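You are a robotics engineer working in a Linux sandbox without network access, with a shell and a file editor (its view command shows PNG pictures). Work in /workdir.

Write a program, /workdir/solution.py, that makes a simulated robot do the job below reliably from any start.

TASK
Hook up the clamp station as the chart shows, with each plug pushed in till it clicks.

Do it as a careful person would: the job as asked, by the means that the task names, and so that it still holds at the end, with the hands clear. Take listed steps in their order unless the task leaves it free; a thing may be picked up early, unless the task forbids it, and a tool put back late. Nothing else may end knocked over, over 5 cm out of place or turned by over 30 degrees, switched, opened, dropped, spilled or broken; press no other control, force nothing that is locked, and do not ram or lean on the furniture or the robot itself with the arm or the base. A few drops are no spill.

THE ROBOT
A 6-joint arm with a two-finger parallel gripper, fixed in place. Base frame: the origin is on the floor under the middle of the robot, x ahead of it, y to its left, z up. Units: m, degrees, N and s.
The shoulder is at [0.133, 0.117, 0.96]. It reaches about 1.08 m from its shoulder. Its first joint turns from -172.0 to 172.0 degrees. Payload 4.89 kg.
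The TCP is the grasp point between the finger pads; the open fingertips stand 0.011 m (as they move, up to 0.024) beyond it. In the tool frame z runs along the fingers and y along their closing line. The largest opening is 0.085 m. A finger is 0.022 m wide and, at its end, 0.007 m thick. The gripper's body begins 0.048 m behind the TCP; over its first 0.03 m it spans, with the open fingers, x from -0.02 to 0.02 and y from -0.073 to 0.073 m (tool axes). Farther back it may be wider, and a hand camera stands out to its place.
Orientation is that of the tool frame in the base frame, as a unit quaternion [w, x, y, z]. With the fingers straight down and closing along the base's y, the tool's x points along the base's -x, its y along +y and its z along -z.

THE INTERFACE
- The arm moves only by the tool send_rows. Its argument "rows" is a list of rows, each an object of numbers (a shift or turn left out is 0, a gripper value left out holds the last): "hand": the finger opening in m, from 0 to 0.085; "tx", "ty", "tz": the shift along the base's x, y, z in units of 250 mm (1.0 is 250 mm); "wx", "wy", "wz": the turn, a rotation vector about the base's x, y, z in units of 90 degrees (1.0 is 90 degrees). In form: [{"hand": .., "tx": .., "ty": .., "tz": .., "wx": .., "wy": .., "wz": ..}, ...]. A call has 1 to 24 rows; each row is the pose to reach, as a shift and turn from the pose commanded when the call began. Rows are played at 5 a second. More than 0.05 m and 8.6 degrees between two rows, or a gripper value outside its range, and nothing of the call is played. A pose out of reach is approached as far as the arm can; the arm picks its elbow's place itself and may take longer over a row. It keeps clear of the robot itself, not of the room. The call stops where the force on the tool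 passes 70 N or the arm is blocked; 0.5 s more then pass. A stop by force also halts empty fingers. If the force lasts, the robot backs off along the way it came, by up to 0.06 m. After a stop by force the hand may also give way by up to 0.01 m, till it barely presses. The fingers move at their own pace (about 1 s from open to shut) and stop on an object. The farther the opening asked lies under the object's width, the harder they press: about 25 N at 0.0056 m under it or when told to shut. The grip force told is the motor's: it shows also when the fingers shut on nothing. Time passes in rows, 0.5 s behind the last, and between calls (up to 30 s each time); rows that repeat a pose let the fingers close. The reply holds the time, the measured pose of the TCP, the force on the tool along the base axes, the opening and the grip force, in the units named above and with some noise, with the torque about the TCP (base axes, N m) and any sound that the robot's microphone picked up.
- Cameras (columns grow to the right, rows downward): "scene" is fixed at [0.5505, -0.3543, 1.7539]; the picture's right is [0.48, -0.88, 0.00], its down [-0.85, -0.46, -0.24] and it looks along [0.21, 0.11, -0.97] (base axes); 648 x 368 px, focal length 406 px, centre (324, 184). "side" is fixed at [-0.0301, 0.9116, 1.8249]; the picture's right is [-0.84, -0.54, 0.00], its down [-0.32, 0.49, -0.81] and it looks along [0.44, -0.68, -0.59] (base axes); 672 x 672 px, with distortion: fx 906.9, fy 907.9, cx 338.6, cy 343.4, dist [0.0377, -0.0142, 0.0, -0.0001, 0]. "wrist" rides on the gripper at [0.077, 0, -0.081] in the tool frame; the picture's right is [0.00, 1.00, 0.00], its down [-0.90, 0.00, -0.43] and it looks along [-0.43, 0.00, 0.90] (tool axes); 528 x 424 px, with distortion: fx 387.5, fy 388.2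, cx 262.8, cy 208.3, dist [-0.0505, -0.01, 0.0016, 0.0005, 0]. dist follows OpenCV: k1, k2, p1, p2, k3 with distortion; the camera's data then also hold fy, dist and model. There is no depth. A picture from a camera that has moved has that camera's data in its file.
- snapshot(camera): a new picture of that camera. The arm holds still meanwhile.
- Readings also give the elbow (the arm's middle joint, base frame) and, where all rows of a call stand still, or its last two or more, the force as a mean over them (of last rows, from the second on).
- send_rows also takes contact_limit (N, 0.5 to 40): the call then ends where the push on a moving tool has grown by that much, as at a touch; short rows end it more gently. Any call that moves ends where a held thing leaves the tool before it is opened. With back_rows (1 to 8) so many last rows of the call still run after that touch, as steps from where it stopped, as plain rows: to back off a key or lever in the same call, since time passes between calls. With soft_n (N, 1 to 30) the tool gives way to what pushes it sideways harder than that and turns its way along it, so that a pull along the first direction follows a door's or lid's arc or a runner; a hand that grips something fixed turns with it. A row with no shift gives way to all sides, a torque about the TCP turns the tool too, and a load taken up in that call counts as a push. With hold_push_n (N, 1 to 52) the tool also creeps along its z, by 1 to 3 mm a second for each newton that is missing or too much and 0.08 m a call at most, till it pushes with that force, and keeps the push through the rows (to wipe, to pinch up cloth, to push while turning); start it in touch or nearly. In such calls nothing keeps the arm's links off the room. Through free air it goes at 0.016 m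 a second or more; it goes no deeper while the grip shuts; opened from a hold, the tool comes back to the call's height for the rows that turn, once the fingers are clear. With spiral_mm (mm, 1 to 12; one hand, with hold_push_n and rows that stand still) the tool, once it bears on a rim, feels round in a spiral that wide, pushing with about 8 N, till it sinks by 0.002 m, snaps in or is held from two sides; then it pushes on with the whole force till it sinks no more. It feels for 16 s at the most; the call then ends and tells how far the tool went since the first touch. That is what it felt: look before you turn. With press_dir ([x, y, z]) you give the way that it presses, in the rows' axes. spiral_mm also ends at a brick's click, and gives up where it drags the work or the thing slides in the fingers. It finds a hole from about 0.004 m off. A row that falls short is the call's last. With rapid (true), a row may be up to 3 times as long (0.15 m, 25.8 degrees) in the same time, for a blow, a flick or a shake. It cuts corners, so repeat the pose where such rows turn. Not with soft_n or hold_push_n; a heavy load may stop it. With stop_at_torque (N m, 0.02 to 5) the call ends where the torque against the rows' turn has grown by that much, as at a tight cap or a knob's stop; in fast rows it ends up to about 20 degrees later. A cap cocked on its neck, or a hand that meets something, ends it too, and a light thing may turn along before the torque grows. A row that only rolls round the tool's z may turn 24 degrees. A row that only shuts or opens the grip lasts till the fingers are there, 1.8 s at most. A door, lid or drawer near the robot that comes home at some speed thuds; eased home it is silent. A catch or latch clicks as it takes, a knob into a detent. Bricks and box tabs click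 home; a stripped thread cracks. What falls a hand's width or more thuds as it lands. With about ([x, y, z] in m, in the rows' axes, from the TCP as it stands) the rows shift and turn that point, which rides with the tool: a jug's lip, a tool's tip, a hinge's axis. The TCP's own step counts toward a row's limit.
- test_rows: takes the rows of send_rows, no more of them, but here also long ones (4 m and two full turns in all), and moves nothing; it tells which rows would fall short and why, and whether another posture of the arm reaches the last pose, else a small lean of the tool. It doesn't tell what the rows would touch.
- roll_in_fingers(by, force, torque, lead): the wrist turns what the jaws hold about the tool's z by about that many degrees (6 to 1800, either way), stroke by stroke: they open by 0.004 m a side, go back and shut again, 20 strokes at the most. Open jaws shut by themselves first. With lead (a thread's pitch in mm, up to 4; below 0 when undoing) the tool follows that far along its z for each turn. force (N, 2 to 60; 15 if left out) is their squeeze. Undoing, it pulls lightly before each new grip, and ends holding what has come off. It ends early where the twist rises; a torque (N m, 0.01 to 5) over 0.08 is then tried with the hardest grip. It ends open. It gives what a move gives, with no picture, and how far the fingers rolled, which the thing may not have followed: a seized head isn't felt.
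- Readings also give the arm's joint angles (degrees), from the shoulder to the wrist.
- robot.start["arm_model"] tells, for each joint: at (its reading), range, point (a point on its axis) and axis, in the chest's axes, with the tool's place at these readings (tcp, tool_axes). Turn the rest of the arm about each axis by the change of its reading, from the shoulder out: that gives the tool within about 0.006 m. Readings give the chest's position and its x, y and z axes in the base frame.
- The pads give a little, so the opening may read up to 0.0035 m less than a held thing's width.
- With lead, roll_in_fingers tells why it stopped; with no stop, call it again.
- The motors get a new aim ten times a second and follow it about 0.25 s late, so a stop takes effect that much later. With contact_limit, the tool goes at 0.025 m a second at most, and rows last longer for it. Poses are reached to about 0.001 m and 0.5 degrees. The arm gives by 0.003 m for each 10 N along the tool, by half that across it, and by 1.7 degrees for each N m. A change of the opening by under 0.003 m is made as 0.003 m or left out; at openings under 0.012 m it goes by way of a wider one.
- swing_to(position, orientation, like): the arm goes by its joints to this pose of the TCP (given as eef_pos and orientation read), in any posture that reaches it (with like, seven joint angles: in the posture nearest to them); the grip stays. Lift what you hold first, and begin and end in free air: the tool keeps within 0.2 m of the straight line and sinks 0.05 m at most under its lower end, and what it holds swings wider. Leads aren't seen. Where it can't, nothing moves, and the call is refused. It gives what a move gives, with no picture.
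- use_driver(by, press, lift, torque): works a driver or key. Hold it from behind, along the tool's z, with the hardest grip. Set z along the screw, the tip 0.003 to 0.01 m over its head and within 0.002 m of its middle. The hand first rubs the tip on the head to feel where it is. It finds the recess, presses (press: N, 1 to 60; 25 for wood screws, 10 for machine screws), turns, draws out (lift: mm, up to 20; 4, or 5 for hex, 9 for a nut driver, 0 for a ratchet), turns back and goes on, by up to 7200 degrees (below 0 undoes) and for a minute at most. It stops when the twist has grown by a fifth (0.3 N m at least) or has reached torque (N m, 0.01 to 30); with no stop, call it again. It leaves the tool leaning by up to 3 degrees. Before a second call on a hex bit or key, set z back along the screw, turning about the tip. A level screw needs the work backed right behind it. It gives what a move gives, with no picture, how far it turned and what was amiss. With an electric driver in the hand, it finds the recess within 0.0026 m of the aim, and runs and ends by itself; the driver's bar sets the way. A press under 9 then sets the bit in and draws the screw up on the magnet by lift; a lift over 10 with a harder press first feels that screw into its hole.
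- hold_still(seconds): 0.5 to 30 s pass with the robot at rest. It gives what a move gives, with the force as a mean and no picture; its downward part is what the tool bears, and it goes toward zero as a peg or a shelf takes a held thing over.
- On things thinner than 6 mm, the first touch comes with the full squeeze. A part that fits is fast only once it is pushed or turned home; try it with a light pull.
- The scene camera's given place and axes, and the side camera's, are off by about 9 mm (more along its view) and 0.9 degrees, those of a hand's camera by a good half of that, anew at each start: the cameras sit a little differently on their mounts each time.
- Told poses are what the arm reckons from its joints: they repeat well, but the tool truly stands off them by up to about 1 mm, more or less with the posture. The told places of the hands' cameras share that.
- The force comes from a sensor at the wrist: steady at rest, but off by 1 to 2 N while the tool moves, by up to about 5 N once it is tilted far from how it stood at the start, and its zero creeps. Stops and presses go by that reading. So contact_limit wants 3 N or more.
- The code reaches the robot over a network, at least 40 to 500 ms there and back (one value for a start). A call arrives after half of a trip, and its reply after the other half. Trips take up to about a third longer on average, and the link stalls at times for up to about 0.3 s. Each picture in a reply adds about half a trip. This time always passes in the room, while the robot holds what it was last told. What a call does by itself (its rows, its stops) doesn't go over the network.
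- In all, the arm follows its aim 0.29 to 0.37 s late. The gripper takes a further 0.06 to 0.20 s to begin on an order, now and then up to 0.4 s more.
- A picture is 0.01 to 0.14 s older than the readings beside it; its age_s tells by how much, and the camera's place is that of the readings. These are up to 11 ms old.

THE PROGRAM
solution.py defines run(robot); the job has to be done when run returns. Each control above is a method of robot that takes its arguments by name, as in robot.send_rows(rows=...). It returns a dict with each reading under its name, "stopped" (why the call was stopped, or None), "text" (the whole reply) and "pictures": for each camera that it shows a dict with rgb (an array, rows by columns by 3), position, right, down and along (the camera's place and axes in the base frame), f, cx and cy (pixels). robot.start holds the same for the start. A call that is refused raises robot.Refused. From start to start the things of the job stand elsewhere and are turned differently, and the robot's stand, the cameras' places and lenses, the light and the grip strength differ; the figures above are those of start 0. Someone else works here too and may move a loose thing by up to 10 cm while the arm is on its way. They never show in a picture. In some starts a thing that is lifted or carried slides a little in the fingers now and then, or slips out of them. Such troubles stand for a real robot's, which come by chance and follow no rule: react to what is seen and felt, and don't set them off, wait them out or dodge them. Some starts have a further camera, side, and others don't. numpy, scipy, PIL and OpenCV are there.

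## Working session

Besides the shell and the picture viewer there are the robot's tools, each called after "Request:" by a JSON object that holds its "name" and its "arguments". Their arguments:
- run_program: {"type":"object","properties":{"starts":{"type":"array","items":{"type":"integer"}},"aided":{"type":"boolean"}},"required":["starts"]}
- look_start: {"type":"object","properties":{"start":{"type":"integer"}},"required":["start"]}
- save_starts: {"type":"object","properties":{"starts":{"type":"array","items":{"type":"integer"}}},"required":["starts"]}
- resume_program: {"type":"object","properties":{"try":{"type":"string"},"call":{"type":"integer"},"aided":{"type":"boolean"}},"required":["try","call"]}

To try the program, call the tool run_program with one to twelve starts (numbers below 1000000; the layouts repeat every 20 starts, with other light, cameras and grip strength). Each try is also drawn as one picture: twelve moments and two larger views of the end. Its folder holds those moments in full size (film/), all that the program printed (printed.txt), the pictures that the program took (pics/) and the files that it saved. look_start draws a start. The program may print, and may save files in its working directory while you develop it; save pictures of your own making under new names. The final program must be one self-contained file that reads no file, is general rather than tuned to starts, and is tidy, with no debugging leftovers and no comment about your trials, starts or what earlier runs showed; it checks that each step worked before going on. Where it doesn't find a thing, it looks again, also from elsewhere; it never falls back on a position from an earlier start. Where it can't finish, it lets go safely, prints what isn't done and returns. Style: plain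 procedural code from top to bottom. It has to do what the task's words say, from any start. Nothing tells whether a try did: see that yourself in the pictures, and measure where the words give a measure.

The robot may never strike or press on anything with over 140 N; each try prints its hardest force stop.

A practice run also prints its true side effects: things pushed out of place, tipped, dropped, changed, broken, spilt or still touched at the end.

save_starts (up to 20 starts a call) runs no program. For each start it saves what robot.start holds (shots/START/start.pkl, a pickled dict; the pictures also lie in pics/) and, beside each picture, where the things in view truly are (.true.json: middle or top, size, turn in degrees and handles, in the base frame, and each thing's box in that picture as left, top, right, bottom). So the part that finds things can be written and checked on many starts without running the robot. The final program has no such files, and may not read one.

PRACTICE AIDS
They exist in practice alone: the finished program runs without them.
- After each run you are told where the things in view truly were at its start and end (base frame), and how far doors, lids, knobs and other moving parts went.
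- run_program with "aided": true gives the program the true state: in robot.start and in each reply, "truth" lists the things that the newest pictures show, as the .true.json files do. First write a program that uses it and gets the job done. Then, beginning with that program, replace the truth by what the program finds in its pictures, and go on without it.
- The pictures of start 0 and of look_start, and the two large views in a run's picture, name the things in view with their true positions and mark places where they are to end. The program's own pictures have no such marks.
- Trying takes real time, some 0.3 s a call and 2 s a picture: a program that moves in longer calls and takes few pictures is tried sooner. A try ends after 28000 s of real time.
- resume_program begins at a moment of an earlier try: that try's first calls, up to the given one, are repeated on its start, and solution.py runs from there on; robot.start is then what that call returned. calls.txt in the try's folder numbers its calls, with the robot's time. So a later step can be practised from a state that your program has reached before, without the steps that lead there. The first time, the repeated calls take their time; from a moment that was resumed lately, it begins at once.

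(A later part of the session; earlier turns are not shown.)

View /workdir/v/m_scene_0.png

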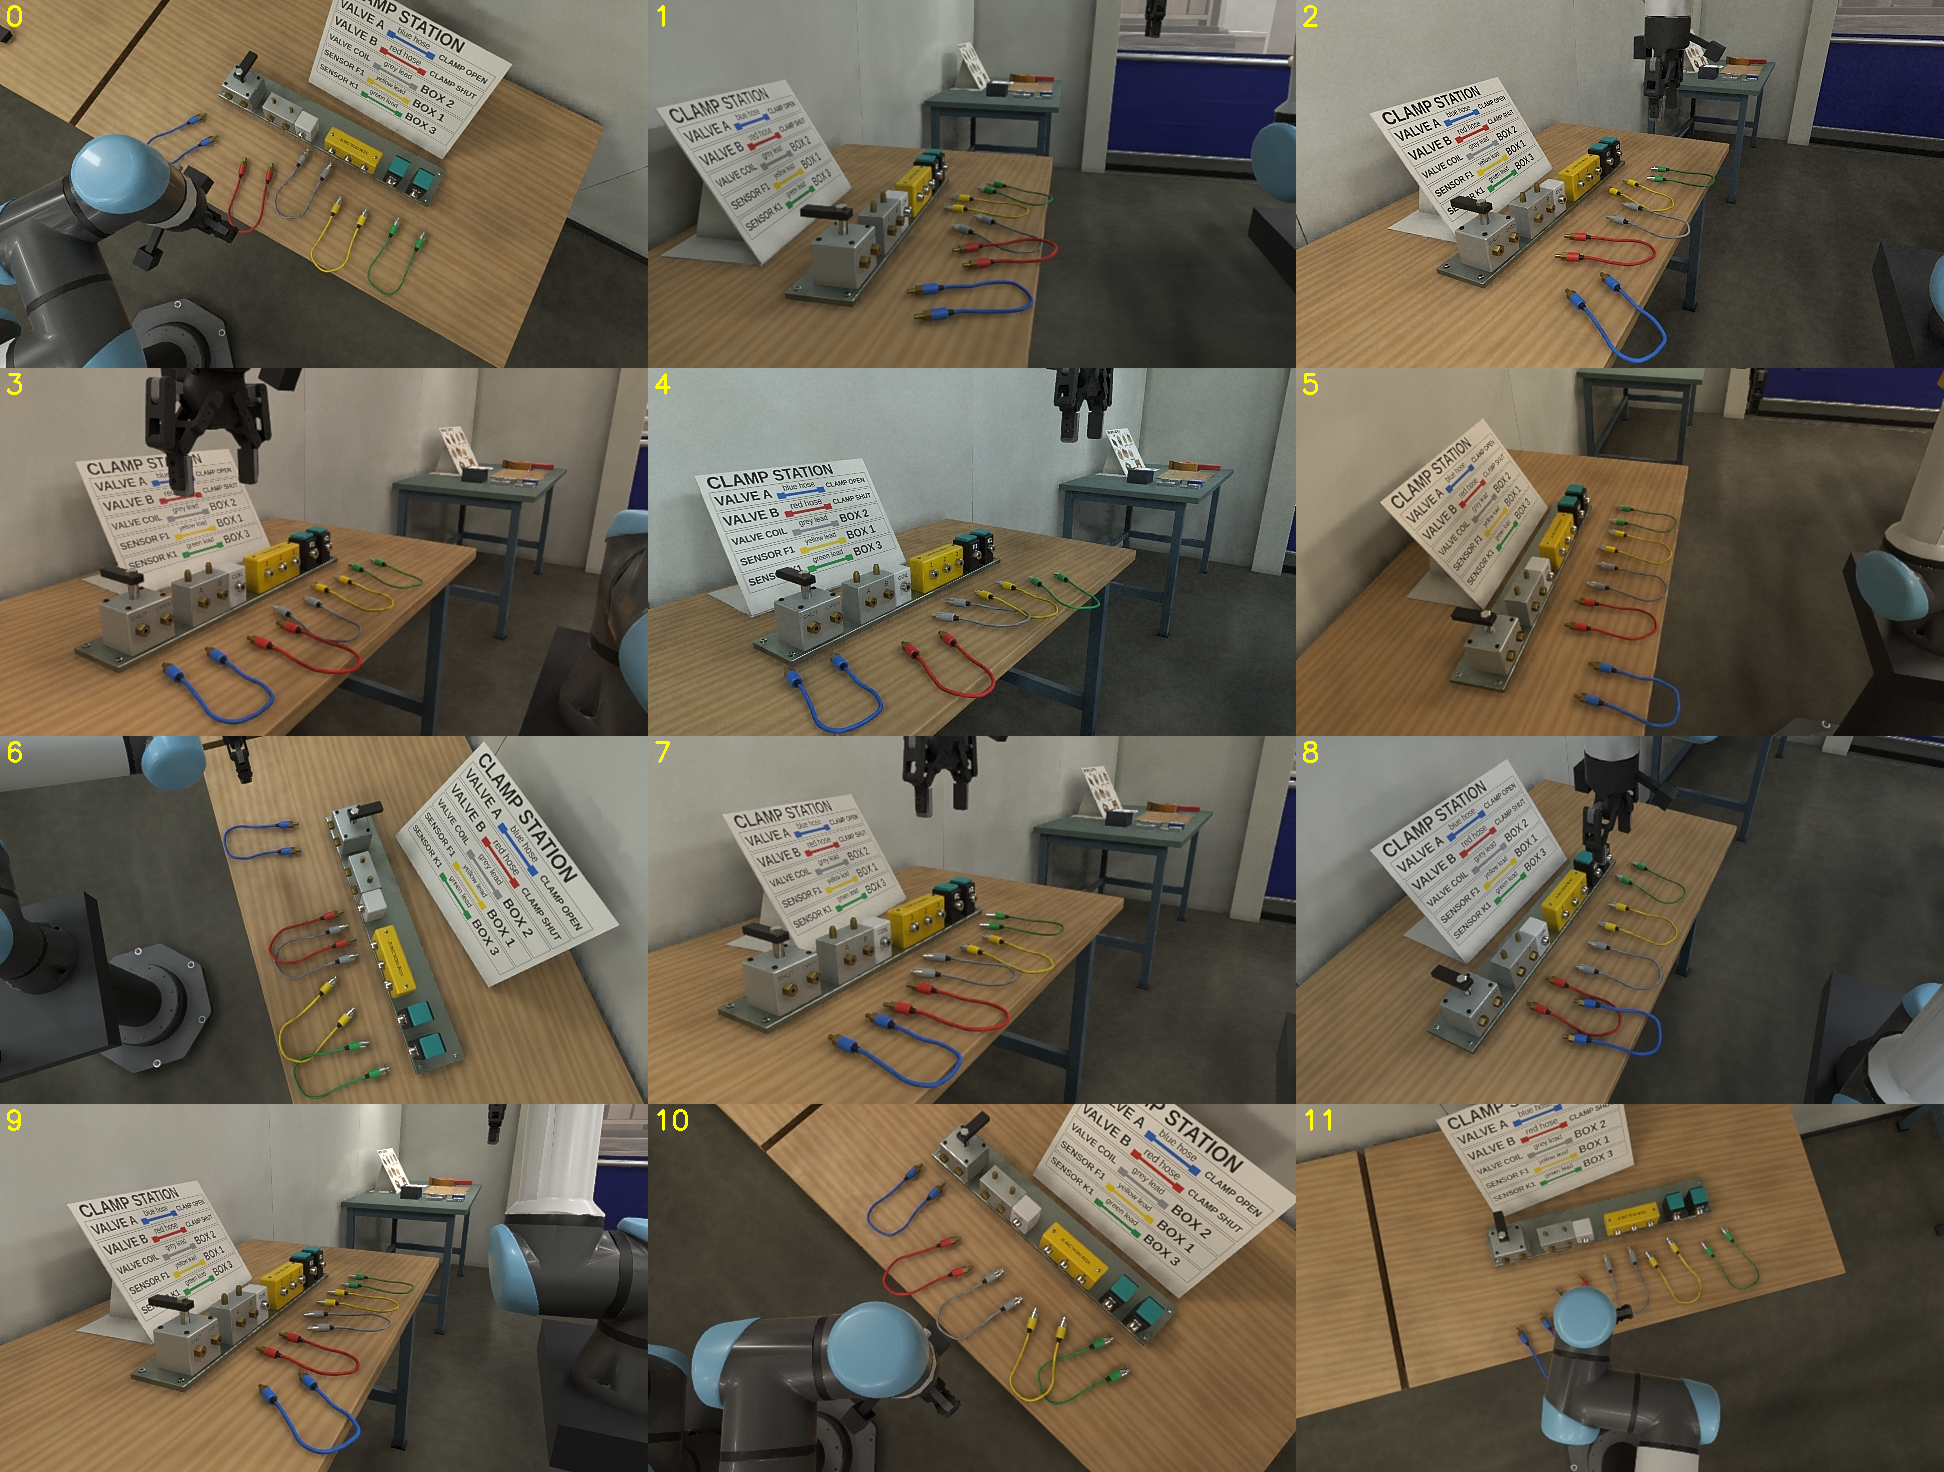

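View /workdir/v/m_side_0.png

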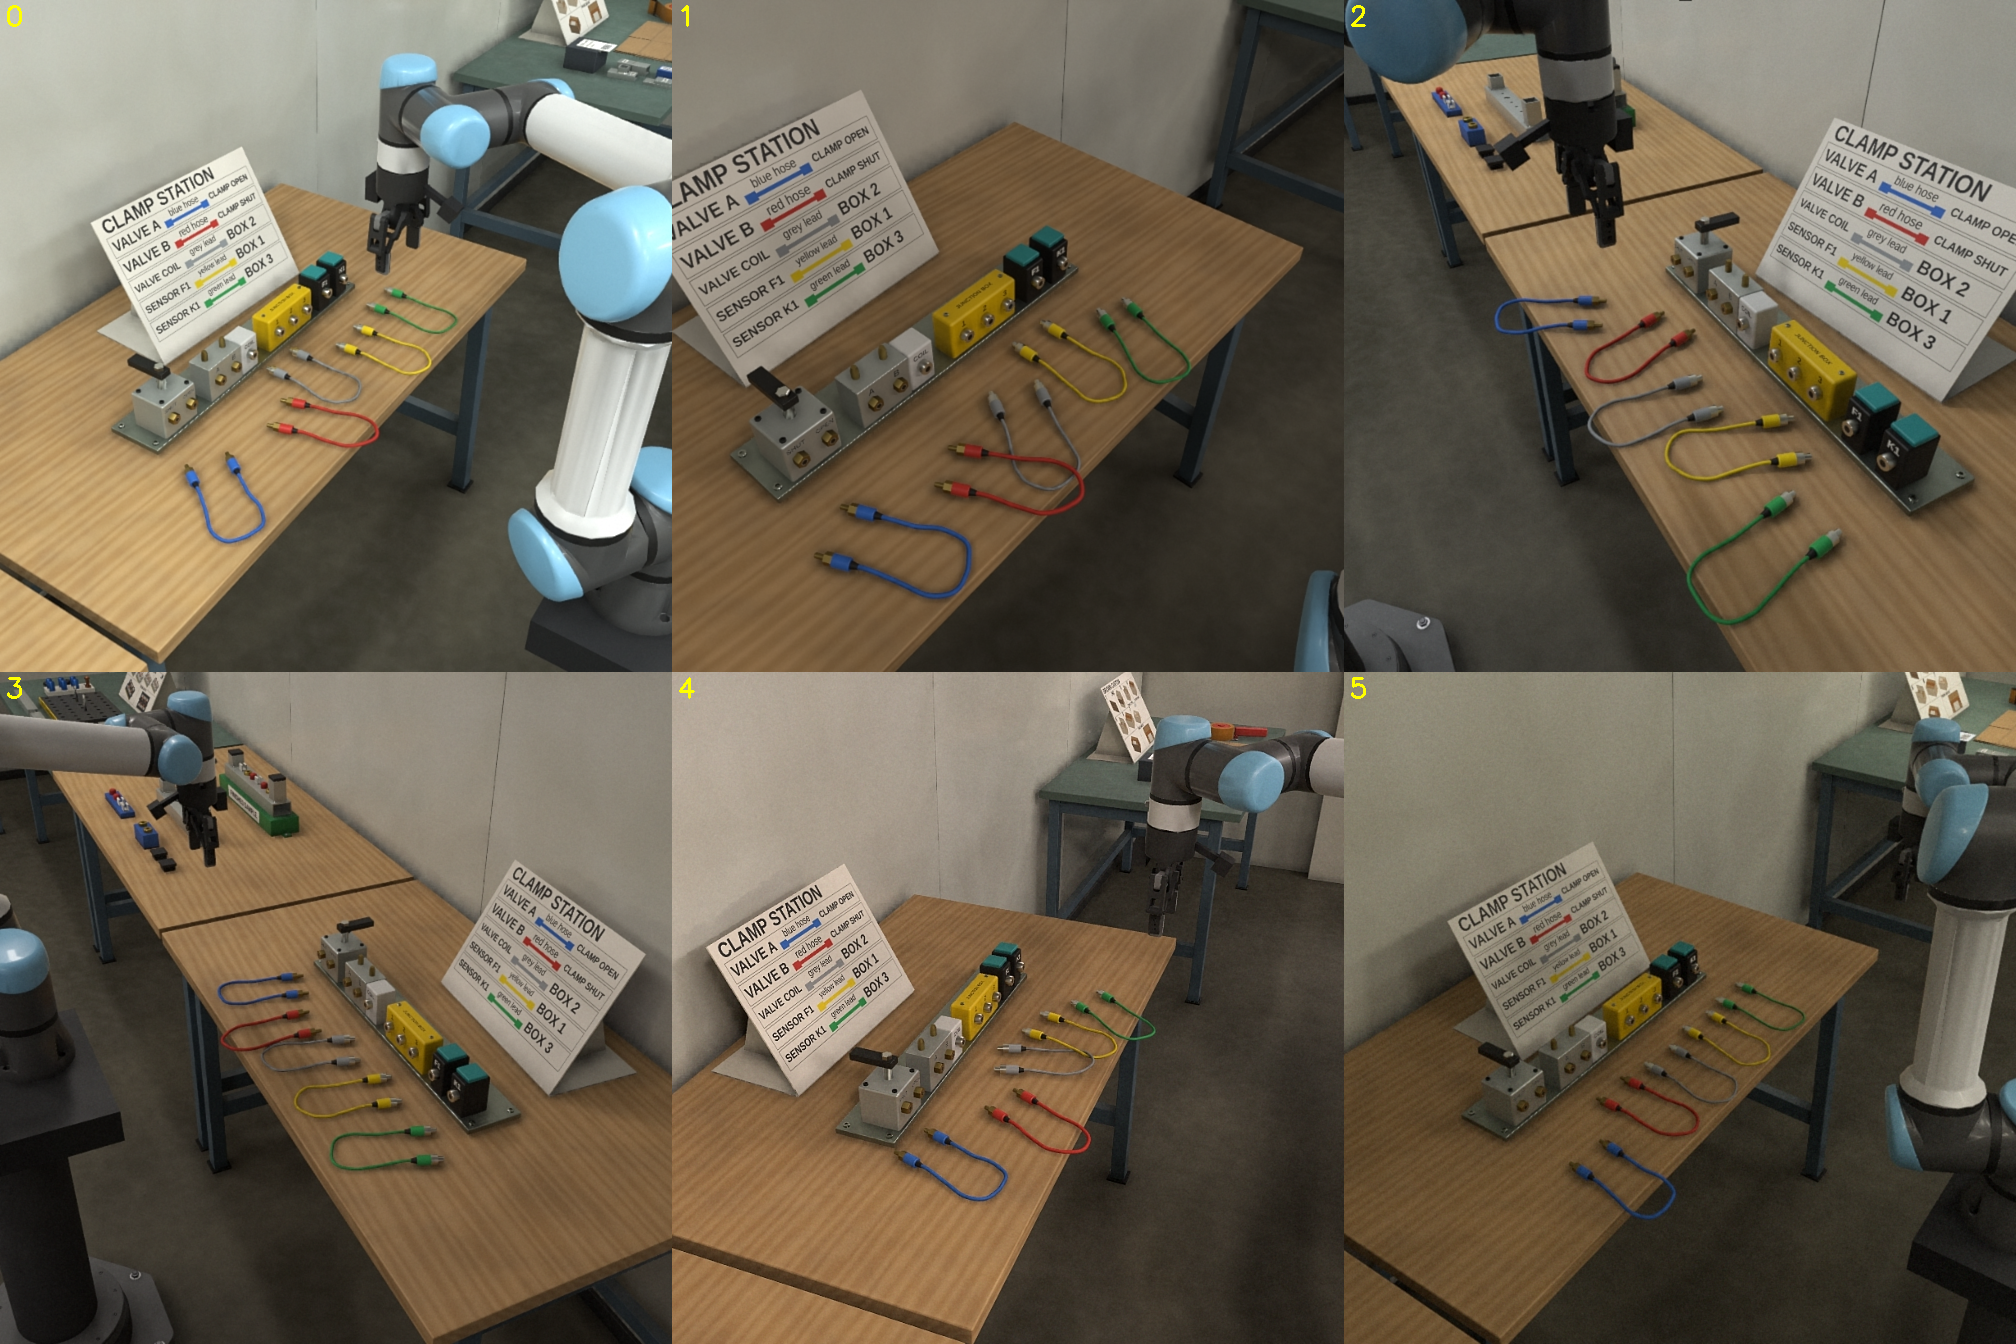

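View /workdir/v/m_scene_12.png

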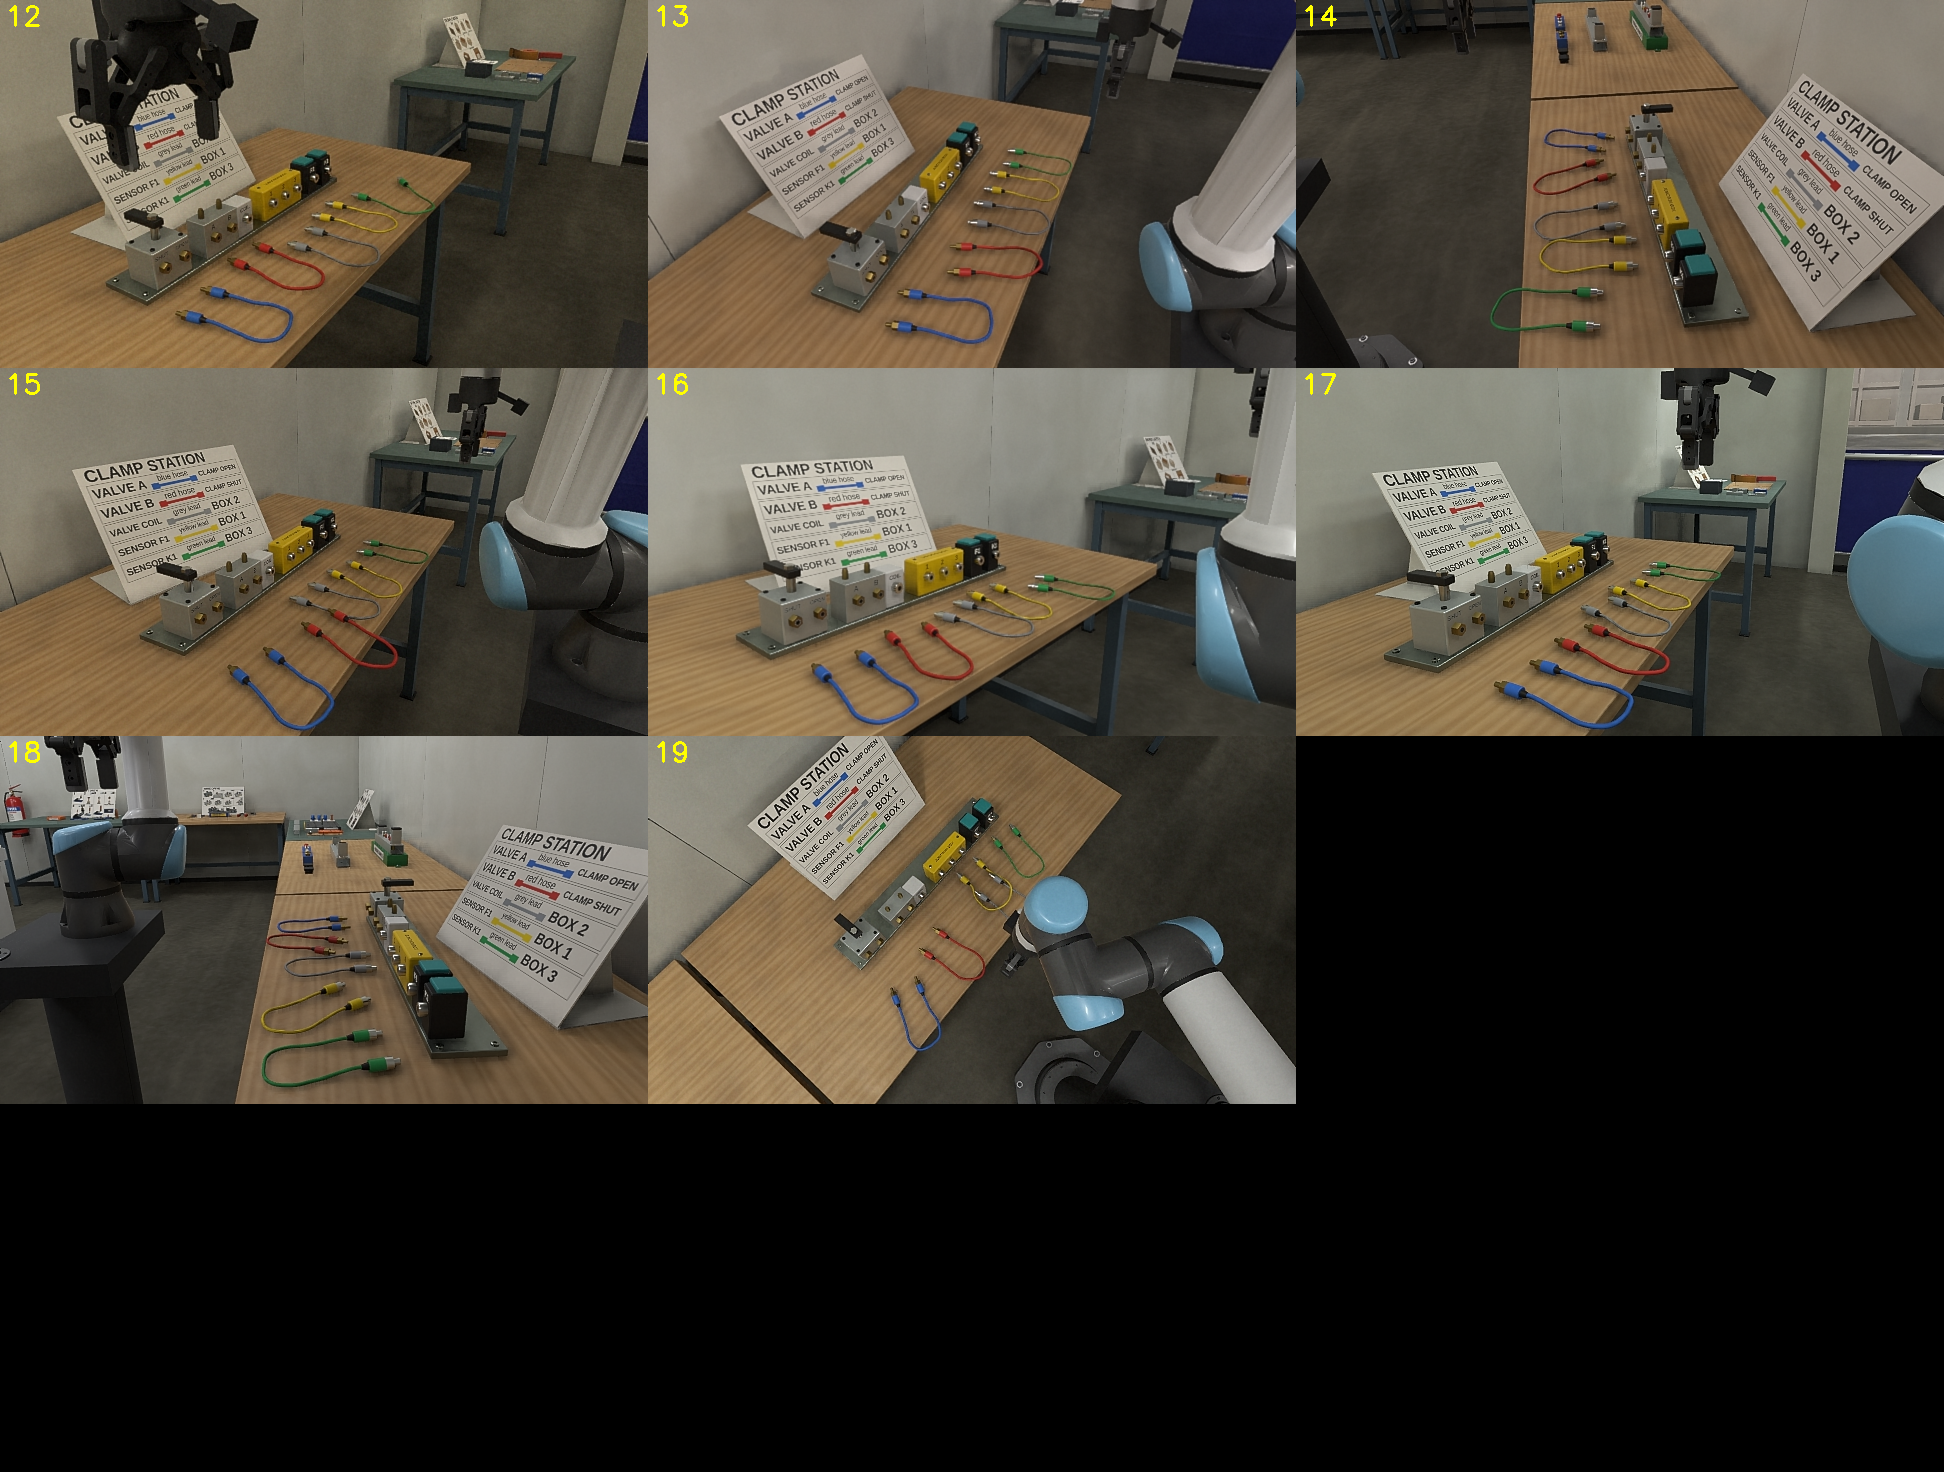

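```bash
cd /workdir; python3 -c "
import json,numpy as np,cv2
col={'blue':(255,80,0),'red':(0,0,255),'grey':(120,120,120),'yellow':(0,200,220),'green':(0,160,0)}
tiles=[]
for s in range(20):
    T={}
    for c in ['scene','wrist','side']:
        for t in json.load(open(f'shots/{s}/pics/000_{c}.true.json'))['things']:
            T[(t['name'],tuple(t['centre']))]=t
    P=[t for t in T.values() if 'plug' in t['name']]
    A=np.array([t['centre'] for t in P])
    print(s,len(P),set(t['name'] for t in T.values() if t['name'].split()[0] not in col),A.min(0),A.max(0),[int(t['yaw'])+90 for t in P], [t['tilt'] for t in P if t['tilt']!=90])
"
```

```text
0 10 set() [ 0.702 -0.531  0.748] [0.8   0.137 0.748] [-32, -31, 16, 17, -2, -2, 4, 4, 0, 0] []
1 10 set() [ 0.683 -0.387  0.748] [0.778 0.229 0.749] [25, 25, 27, 30, -30, -30, -1, 0, -25, -18] [89]
2 10 set() [ 0.594 -0.495  0.748] [0.741 0.091 0.749] [-29, -29, 17, 17, -6, -6, -18, -18, 11, 11] []
3 10 set() [ 0.567 -0.49   0.748] [0.622 0.138 0.748] [-15, -15, -5, -5, -19, -19, -14, -14, -21, -21] []
4 10 set() [ 0.705 -0.48   0.748] [0.856 0.147 0.749] [-16, -16, -22, -22, 19, 21, -11, -9, -32, -31] [87]
5 10 set() [ 0.678 -0.362  0.748] [0.754 0.259 0.748] [-6, -6, 0, 0, -5, -5, -8, -8, -3, -3] []
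6 10 set() [ 0.622 -0.43   0.748] [0.686 0.184 0.749] [-12, -12, 1, 1, 0, 0, 31, 29, -5, 0] [87]
7 10 set() [ 0.671 -0.492  0.748] [0.743 0.093 0.748] [-4, -3, 7, 7, 18, 18, -8, -8, 17, 17] []
8 10 set() [ 0.58  -0.415  0.748] [0.689 0.116 0.749] [15, 11, -1, -1, 5, 5, 4, 4, -12, -12] [87]
9 10 set() [ 0.52  -0.47   0.748] [0.627 0.138 0.748] [-36, -36, -9, -9, 27, 26, 8, 7, 3, 4] []
10 10 set() [ 0.691 -0.457  0.748] [0.785 0.174 0.749] [1, 1, -24, -24, -13, -13, 26, 27, -22, -22] [89]
11 10 set() [ 0.587 -0.484  0.748] [0.727 0.14  0.749] [19, 19, 20, 20, 4, 4, 19, 19, 23, 23] [93]
12 10 set() [ 0.686 -0.63   0.748] [0.791 0.063 0.748] [11, 11, -2, -2, 4, 4, 10, 8, -2, -40] []
13 10 set() [ 0.557 -0.464  0.748] [0.622 0.174 0.748] [13, 13, 20, 20, 11, 11, 9, 9, 7, 7] []
14 10 set() [ 0.732 -0.39   0.748] [0.836 0.234 0.748] [-25, -25, 18, 18, 5, 5, -7, -7, -10, -10] []
15 10 set() [ 0.51  -0.4    0.748] [0.605 0.226 0.748] [-19, -19, -19, -18, -4, -3, -16, -16, 7, 8] []
16 10 set() [ 0.699 -0.504  0.748] [0.77  0.103 0.748] [-10, -10, -18, -18, 11, 11, -5, -5, 20, 20] []
17 10 set() [ 0.588 -0.569  0.748] [0.638 0.081 0.748] [-8, -7, -16, -16, -23, -23, -21, -21, 6, 6] []
18 10 set() [ 0.564 -0.476  0.748] [0.638 0.167 0.748] [0, 0, -29, -29, 1, 1, 32, 32, 10, 10] []
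19 10 set() [ 0.687 -0.5    0.748] [0.794 0.121 0.748] [-26, -26, 6, 7, 2, 2, -4, -4, -15, -15] []
```

```bash
cd /workdir; cat > solution.py <<'EOF'
import numpy as np, pickle, time
from scipy.spatial.transform import Rotation as Rot

def q2R(q): return Rot.from_quat([q[1],q[2],q[3],q[0]]).as_matrix()
DOWN=np.diag([-1.,1,-1])
def ori(yaw=0,pitch=0): return Rot.from_euler('z',yaw,degrees=True).as_matrix()@Rot.from_euler('y',-pitch,degrees=True).as_matrix()@DOWN
S={}
def move(robot,p,R,hand=None,**kw):
    p=np.array(p,float)
    dp=p-S['p']; dr=Rot.from_matrix(R@S['R'].T).as_rotvec()
    n=max(1,int(np.ceil(max(np.linalg.norm(dp)/0.04,np.degrees(np.linalg.norm(dr))/7))))
    rows=[]
    for i in list(range(1,n+1))+[n]:
        t=dp*i/n/0.25; w=dr*i/n/(np.pi/2)
        r=dict(tx=t[0],ty=t[1],tz=t[2],wx=w[0],wy=w[1],wz=w[2])
        if hand is not None: r['hand']=hand
        rows.append({k:float(v) for k,v in r.items()})
    r=robot.send_rows(rows=rows,**kw)
    S['p']=p;S['R']=R
    print(r['text'],list(r['pictures']) if r.get('pictures') else None, np.round(p,4))
    return r
def run(robot):
    S['p']=np.array(robot.start['eef_pos']);S['R']=q2R(robot.start['orientation'])
    print(robot.start.keys())
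    out=[]
    for p,yaw,pitch,h in [((0.75,-0.15,1.15),0,0,None),((0.75,0.0,1.0),0,0,None),((0.75,-0.3,1.0),0,0,None),((0.78,0.0,0.86),0,0,None),((0.78,-0.15,0.86),0,0,None),((0.78,-0.3,0.86),0,0,None),
        ((0.78,-0.38,0.84),0,25,None),((0.78,-0.25,0.84),0,25,None),((0.78,-0.12,0.84),0,25,None),((0.78,0.0,0.84),0,25,0.025),((0.70,-0.11,0.86),0,0,0.0)]:
        r=move(robot,p,ori(yaw,pitch),h)
        t=time.time()
        r=robot.snapshot(camera='wrist')
        print('snap',time.time()-t,r['text'])
        out.append(r)
    pickle.dump(out,open('snaps.pkl','wb'))
EOF
```

```text
(no output)
```

Request:
{"name": "run_program", "arguments": {"starts": [0], "aided": true}}

```text
start 0: the program ran to its end; ended at 30 s after 22 calls; force stops 0; side effects: none; picture: runs/002_start0/film.png
truly, at the start (base frame, m): blue hose middle [0.653, 0.159, 0.744]; blue plug middle [0.757, 0.137, 0.748], turned -122.0 degrees; blue plug middle [0.719, 0.076, 0.748], turned -121.0 degrees; red hose middle [0.615, -0.106, 0.744]; red plug middle [0.702, -0.043, 0.748], turned -74.0 degrees; red plug middle [0.722, -0.112, 0.748], turned -73.0 degrees; grey lead middle [0.699, -0.199, 0.744]; grey plug middle [0.8, -0.166, 0.748], turned -92.0 degrees; grey plug middle [0.797, -0.238, 0.748], turned -92.0 degrees; yellow lead middle [0.633, -0.348, 0.744]; yellow plug middle [0.73, -0.306, 0.748], turned -86.0 degrees; yellow plug middle [0.735, -0.378, 0.748], turned -86.0 degrees; green lead middle [0.655, -0.495, 0.744]; green plug middle [0.754, -0.459, 0.748], turned -90.0 degrees; green plug middle [0.754, -0.531, 0.748], turned -90.0 degrees
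truly, at the end (base frame, m): blue hose middle [0.653, 0.159, 0.744]; blue plug middle [0.757, 0.137, 0.748], turned -122.0 degrees; blue plug middle [0.719, 0.076, 0.748], turned -121.0 degrees; red hose middle [0.615, -0.106, 0.744]; red plug middle [0.702, -0.043, 0.748], turned -74.0 degrees; red plug middle [0.722, -0.112, 0.748], turned -73.0 degrees; grey lead middle [0.699, -0.199, 0.744]; grey plug middle [0.8, -0.166, 0.748], turned -92.0 degrees; grey plug middle [0.797, -0.238, 0.748], turned -92.0 degrees; yellow lead middle [0.633, -0.348, 0.744]; yellow plug middle [0.73, -0.306, 0.748], turned -86.0 degrees; yellow plug middle [0.735, -0.378, 0.748], turned -86.0 degrees; green lead middle [0.655, -0.495, 0.744]; green plug middle [0.754, -0.459, 0.748], turned -90.0 degrees; green plug middle [0.754, -0.531, 0.748], turned -90.0 degrees; station chart middle [1.085, -0.284, 0.873], turned -93.0 degrees
ap 0.6369242668151855 taken
time: 19.4
eef_pos: [0.7803, -0.3797, 0.84]
orientation: [0.216, 0.001, 0.976, -0.001]
contact_force: [0.1, 1.2, 0.3]
torque: [-0.14, 0.01, -0.09]
finger_gap: 0.0852
grasp_force: 0.0
joint angles: [-42.2, 45.3, 0.0, 81.0, 145.4, 73.7, -39.3]
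elbow: [0.2891, -0.1981, 1.2591]
joints allow a turn about the tool's z of: [210.0, -130.0]
chest position: [0.0, -0.0, 0.9598]
chest axes: [[1.0, -0.0001, 0.0], [0.0001, 1.0, 0.0], [0.0, 0.0, 1.0]] None [ 0.78 -0.38  0.84]
snap 0.9071207046508789 taken
time: 21.9
eef_pos: [0.7795, -0.2495, 0.8393]
orientation: [0.216, 0.0, 0.976, -0.002]
contact_force: [0.2, 0.8, 0.4]
torque: [-0.08, 0.0, -0.04]
finger_gap: 0.0852
grasp_force: 0.0
joint angles: [-33.6, 39.5, 0.0, 93.1, 153.9, 76.7, -31.0]
elbow: [0.2888, -0.1441, 1.288]
joints allow a turn about the tool's z of: [200.0, -140.0]
chest position: [0.0, -0.0, 0.9598]
chest axes: [[1.0, 0.0001, 0.0], [-0.0001, 1.0, 0.0], [0.0, 0.0, 1.0]] None [ 0.78 -0.25  0.84]
snap 0.5809390544891357 taken
time: 24.4
eef_pos: [0.7798, -0.1193, 0.8401]
orientation: [0.216, 0.0, 0.976, -0.002]
contact_force: [0.2, 0.6, 0.2]
torque: [-0.06, -0.01, -0.04]
finger_gap: 0.0852
grasp_force: 0.0
joint angles: [-23.2, 36.2, 0.0, 99.9, 159.3, 80.6, -21.2]
elbow: [0.294, -0.092, 1.3028]
joints allow a turn about the tool's z of: [190.0, -150.0]
chest position: [0.0, -0.0, 0.9598]
chest axes: [[1.0, 0.0001, 0.0], [-0.0001, 1.0, 0.0], [0.0, 0.0, 1.0]] None [ 0.78 -0.12  0.84]
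snap 0.7386322021484375 taken
time: 26.7
eef_pos: [0.7797, 0.0006, 0.8397]
orientation: [0.216, 0.001, 0.976, -0.001]
contact_force: [0.2, 0.7, 0.4]
torque: [-0.07, 0.01, -0.05]
finger_gap: 0.0244
grasp_force: 0.1
joint angles: [-12.4, 35.4, 0.0, 101.9, 161.8, 84.9, -11.2]
elbow: [0.3019, -0.046, 1.306]
joints allow a turn about the tool's z of: [180.0, -160.0]
chest position: [0.0, -0.0, 0.9598]
chest axes: [[1.0, 0.0001, 0.0], [-0.0001, 1.0, 0.0], [0.0, 0.0, 1.0]] None [0.78 0.   0.84]
snap 0.5804288387298584 taken
time: 29.2
eef_pos: [0.6994, -0.1093, 0.8601]
orientation: [0.003, 0.001, 1.0, -0.001]
contact_force: [0.1, 0.5, -0.2]
torque: [-0.08, 0.03, -0.02]
finger_gap: 0.0
grasp_force: 19.8
joint angles: [-21.6, 30.1, 0.0, 95.1, 125.6, 90.0, -21.5]
elbow: [0.2611, -0.072, 1.3281]
joints allow a turn about the tool's z of: [190.0, -150.0]
chest position: [0.0, -0.0, 0.9598]
chest axes: [[1.0, -0.0001, 0.0], [0.0001, 1.0, 0.0], [0.0, 0.0, 1.0]] None [ 0.7  -0.11  0.86]
snap 0.5833747386932373 taken
```

```bash
cd /workdir; ls -R runs/002_start0 | head -70; cat runs/002_start0/calls.txt | cut -c1-200 | head -5; head -40 runs/002_start0/printed.txt; python3 -c "
import pickle,cv2,numpy as np
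o=pickle.load(open('runs/002_start0/snaps.pkl','rb'))
print(o[0].keys()); print(o[0]['truth'])
ims=[r['pictures']['wrist']['rgb'][:,:,::-1] for r in o]
ims.append(ims[0]*0)
cv2.imwrite('v/a.png',np.vstack([np.hstack(ims[i*3:i*3+3]) for i in range(4)]))
" | cut -c1-1500
```

```text
runs/002_start0:
calls.txt
film
film.png
pics
printed.txt
snaps.pkl
solution.py

runs/002_start0/film:
00_0s.png
01_5s.png
02_5s.png
03_12s.png
04_12s.png
05_17s.png
06_17s.png
07_24s.png
08_24s.png
09_30s.png
10_30s.png
11_30s.png

runs/002_start0/pics:
000_scene.json
000_scene.png
000_side.json
000_side.png
000_wrist.json
000_wrist.png
002_wrist.json
002_wrist.png
005_wrist.json
005_wrist.png
007_wrist.json
007_wrist.png
010_wrist.json
010_wrist.png
012_wrist.json
012_wrist.png
014_wrist.json
014_wrist.png
017_wrist.json
017_wrist.png
019_wrist.json
019_wrist.png
022_wrist.json
022_wrist.png
024_wrist.json
024_wrist.png
026_wrist.json
026_wrist.png
1 2.3 s send_rows
2 2.6 s snapshot
3 5.2 s send_rows
4 5.5 s snapshot
5 8.5 s send_rows
dict_keys(['stopped', 'text', 'time', 'eef_pos', 'orientation', 'contact_force', 'torque', 'finger_gap', 'grasp_force', 'joint angles', 'elbow', 'chest position', 'chest axes', 'truth', 'pictures', 'arm_model'])
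time: 2.3
eef_pos: [0.7501, -0.1493, 1.1498]
orientation: [0.001, 0.001, 1.0, 0.0]
contact_force: [-0.2, 0.2, -0.1]
torque: [-0.04, -0.02, 0.0]
finger_gap: 0.0852
grasp_force: 0.1
joint angles: [-23.2, 28.9, 0.0, 52.4, 81.3, 90.0, -23.1]
elbow: [0.2519, -0.074, 1.332]
joints allow a turn about the tool's z of: [190.0, -150.0]
chest position: [0.0, -0.0, 0.9598]
chest axes: [[1.0, 0.0, 0.0], [0.0, 1.0, 0.0], [0.0, 0.0, 1.0]] None [ 0.75 -0.15  1.15]
snap 0.7044186592102051 taken
time: 5.2
eef_pos: [0.7501, 0.0006, 0.9999]
orientation: [0.001, 0.0, 1.0, 0.0]
contact_force: [0.0, -0.5, 0.5]
torque: [0.07, -0.02, -0.01]
finger_gap: 0.0852
grasp_force: 0.0
joint angles: [-11.2, 27.5, 0.0, 76.6, 104.2, 90.0, -11.1]
elbow: [0.2541, -0.031, 1.337]
joints allow a turn about the tool's z of: [180.0, -160.0]
chest position: [0.0, -0.0, 0.9598]
chest axes: [[1.0, 0.0001, 0.0], [-0.0001, 1.0, 0.0], [0.0, 0.0, 1.0]] None [0.75 0.   1.  ]
snap 0.7165391445159912 taken
time: 8.5
eef_pos: [0.7495, -0.3, 0.9994]
orientation: [0.001, 0.001, 1.0, 0.0]
contact_force: [0.2, 0.7, -0.3]
torque: [-0.1, 0.04, -0.01]
finger_gap: 0.0852
grasp_force: 0.0
joint angles: [-33.8, 36.4, 0.0, 62.5, 98.9, 89.9, -33.7]
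elbow: [0.2739, -0.135, 1.302]
joints allow a turn about the tool's z of: [200.0, -140.0]
chest position: [0.0, -0.0001, 0.9598]
chest axes: [[1.0, -0.0001, 0.0], [0.0001, 1.0, 0.0], [0.0, 0.0, 1.0]] None [ 0.75 -0.3   1.  ]
snap 0.6360023021697998 taken
dict_keys(['stopped', 'text', 'taken', 'truth', 'pictures'])
[{'name': 'blue hose', 'centre': [0.653, 0.159, 0.744], 'corners': [[0.696, 0.09, 0.748], [0.734, 0.151, 0.748], [0.63, 0.213, 0.743], [0.597, 0.155, 0.743]], 'top_z': 0.749}, {'name': 'blue plug', 'centre': [0.757, 0.137, 0.748], 'size': [0.017, 0.017, 0.058], 'yaw': -122.0, 'tilt': 90, 'foot_top_z': [0.74, 0.757]}, {'name': 'blue plug', 'centre': [0.719, 0.076, 0.748], 'size': [0.017, 0.017, 0.058], 'yaw': -121.0, 'tilt': 90, 'foot_top_z': [0.74, 0.757]}, {'name': 'red hose', 'centre': [0.615, -0.106, 0.744], 'corners': [[0.575, -0.147, 0.743], [0.696, -0.12, 0.748], [0.676, -0.051, 0.748], [0.556, -0.108, 0.743]], 'top_z': 0.749}, {'name': 'red plug', 'centre': [0.702, -0.043, 0.748], 'size': [0.017, 0.017, 0.058], 'yaw': -74.0, 'tilt': 90, 'foot_top_z': [0.74, 0.757]}, {'name': 'red plug', 'centre': [0.722, -0.112, 0.748], 'size': [0.017, 0.017, 0.058], 'yaw': -73.0, 'tilt': 90, 'foot_top_z': [0.74, 0.757]}, {'name': 'grey lead', 'centre': [0.699, -0.199, 0.744], 'corners': [[0.658, -0.232, 0.742], [0.772, -0.237, 0.748], [0.774, -0.165, 0.748], [0.653, -0.172, 0.742]], 'top_z': 0.749}, {'name': 'grey plug', 'centre': [0.8, -0.166, 0.748], 'size': [0.017, 0.017, 0.055], 'yaw': -92.0, 'tilt': 90, 'foot_top_z': [0.74, 0.757]}, {'name': 'grey plug', 'centre': [0.797, -0.238, 0.748], 'size': [0.017, 0.017, 0.055], 'yaw': -92.0, 'tilt': 90, 'foot_top_z': [0.74, 0.757]}, {'name': 'yellow lead', 'centre': [0.633, -0.348, 0.744], 'corners': [[0.585, -0.372, 0.742],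 [0.709, -0.379
```

View /workdir/v/a.png

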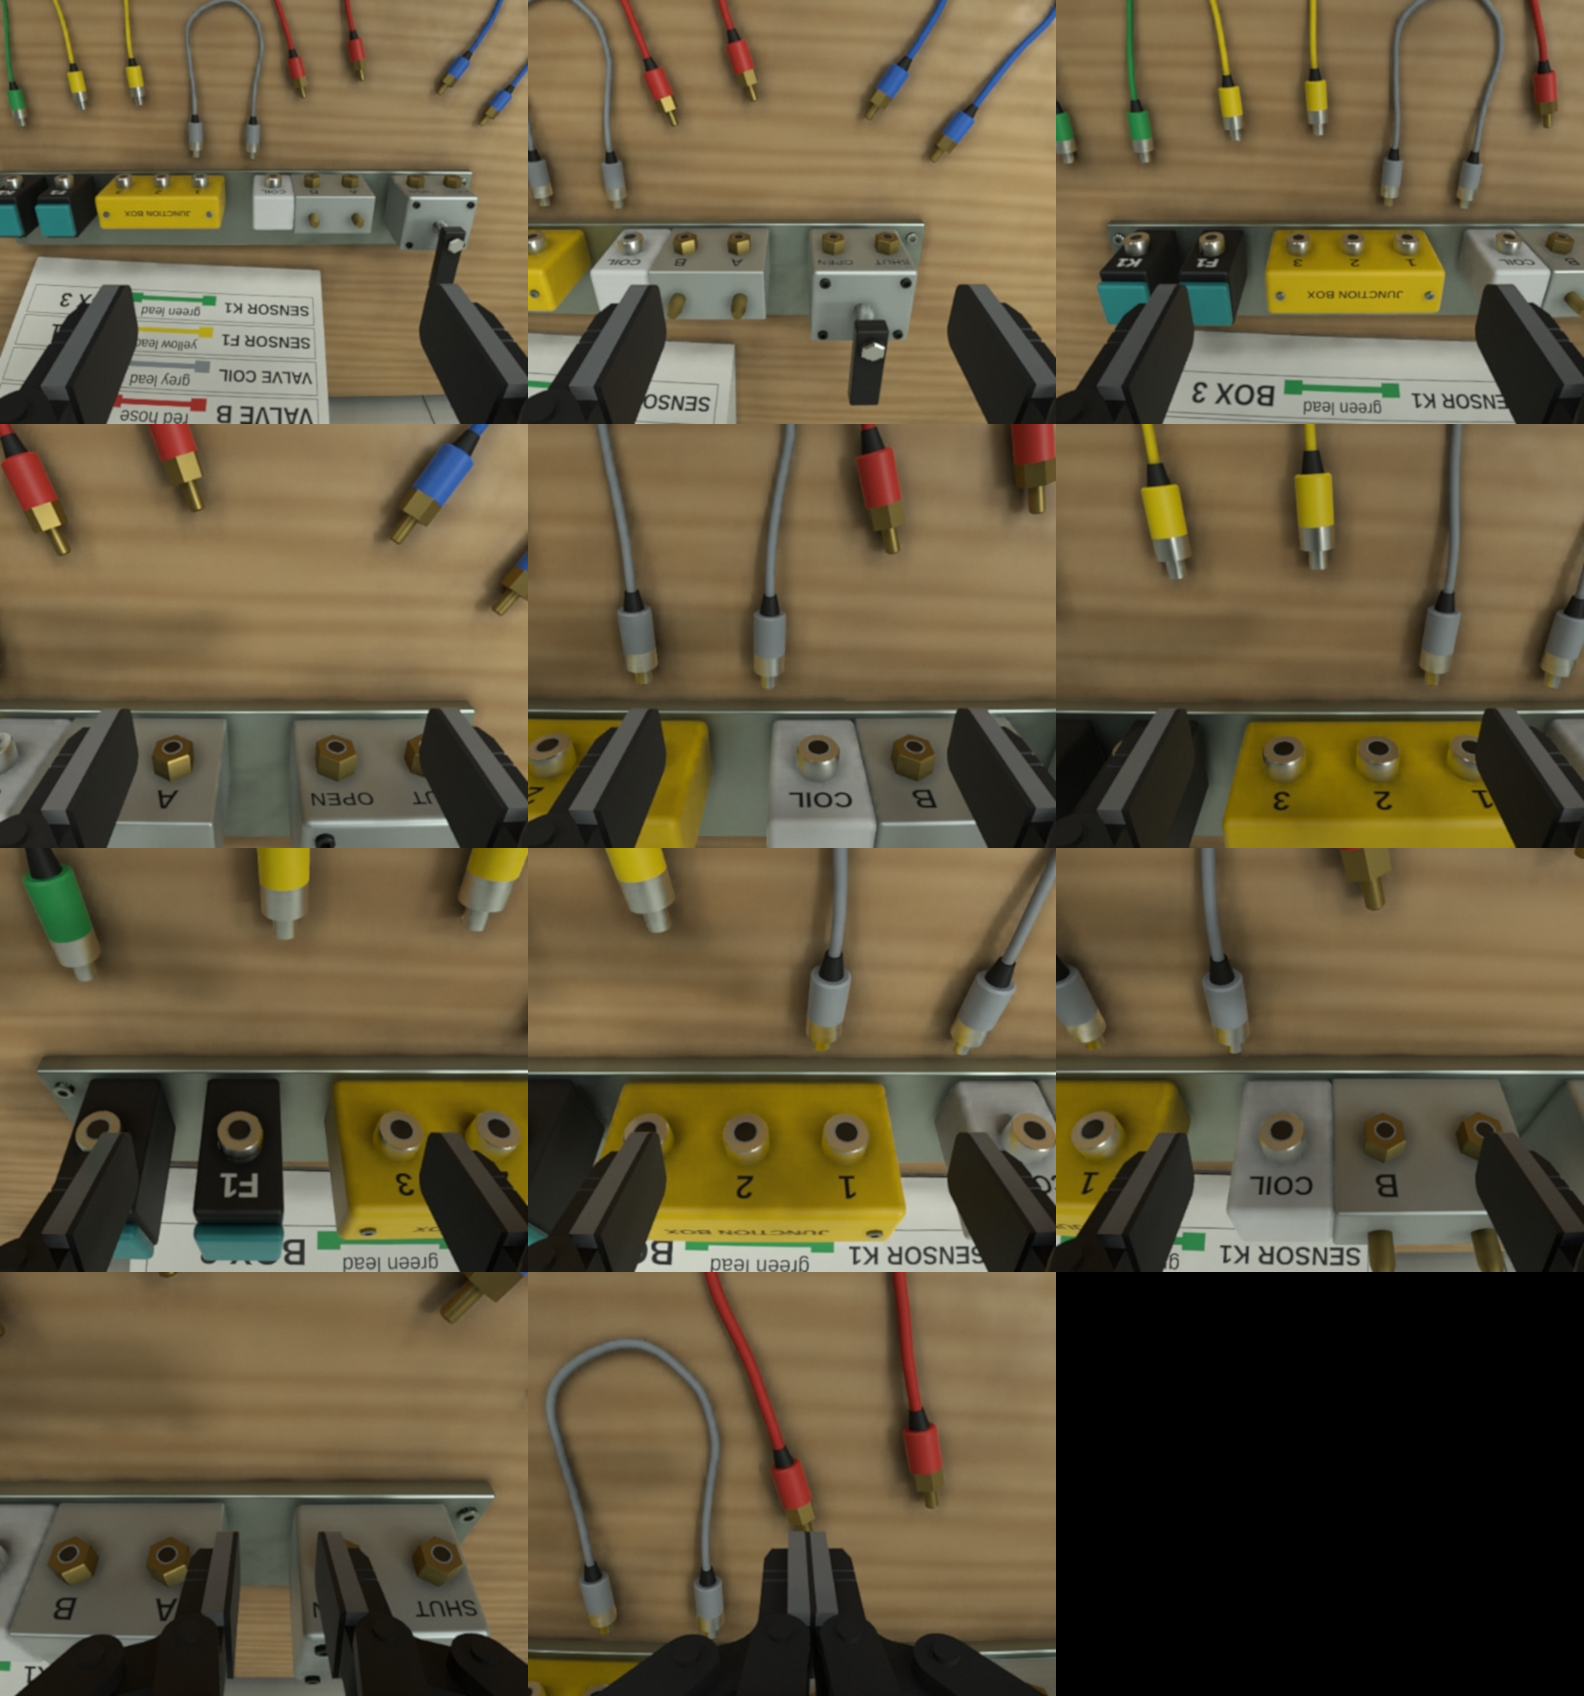

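```bash
cd /workdir; python3 -c "
import pickle,numpy as np,cv2
ims=[]
for s in range(20):
    d=pickle.load(open(f'shots/{s}/start.pkl','rb'))
    im=d['pictures']['wrist']['rgb'][:,:,::-1].copy()
    cv2.putText(im,str(s),(5,25),0,0.9,(0,255,255),2)
    ims.append(cv2.resize(im,None,fx=.7,fy=.7,interpolation=cv2.INTER_AREA))
    p=d['pictures']['wrist']; print(s,p['f'],p['cx'],p['cy'],p['dist'])
cv2.imwrite('v/a.png',np.vstack([np.hstack(ims[i*5:i*5+5]) for i in range(4)]))
" | awk '{$1="";print}' | sort | uniq -c; python3 -c "import torch" ; python3 -c "import sklearn"; python3 -c "import mujoco"; pip list 2>/dev/null | head -40
```

```text
     20  387.5 262.8 208.3 [-0.0505 -0.01 0.0016 0.0005 0. ]Traceback (most recent call last):
  File "<string>", line 1, in <module>
    import torch
ModuleNotFoundError: No module named 'torch'
Traceback (most recent call last):
  File "<string>", line 1, in <module>
    import sklearn
ModuleNotFoundError: No module named 'sklearn'
```

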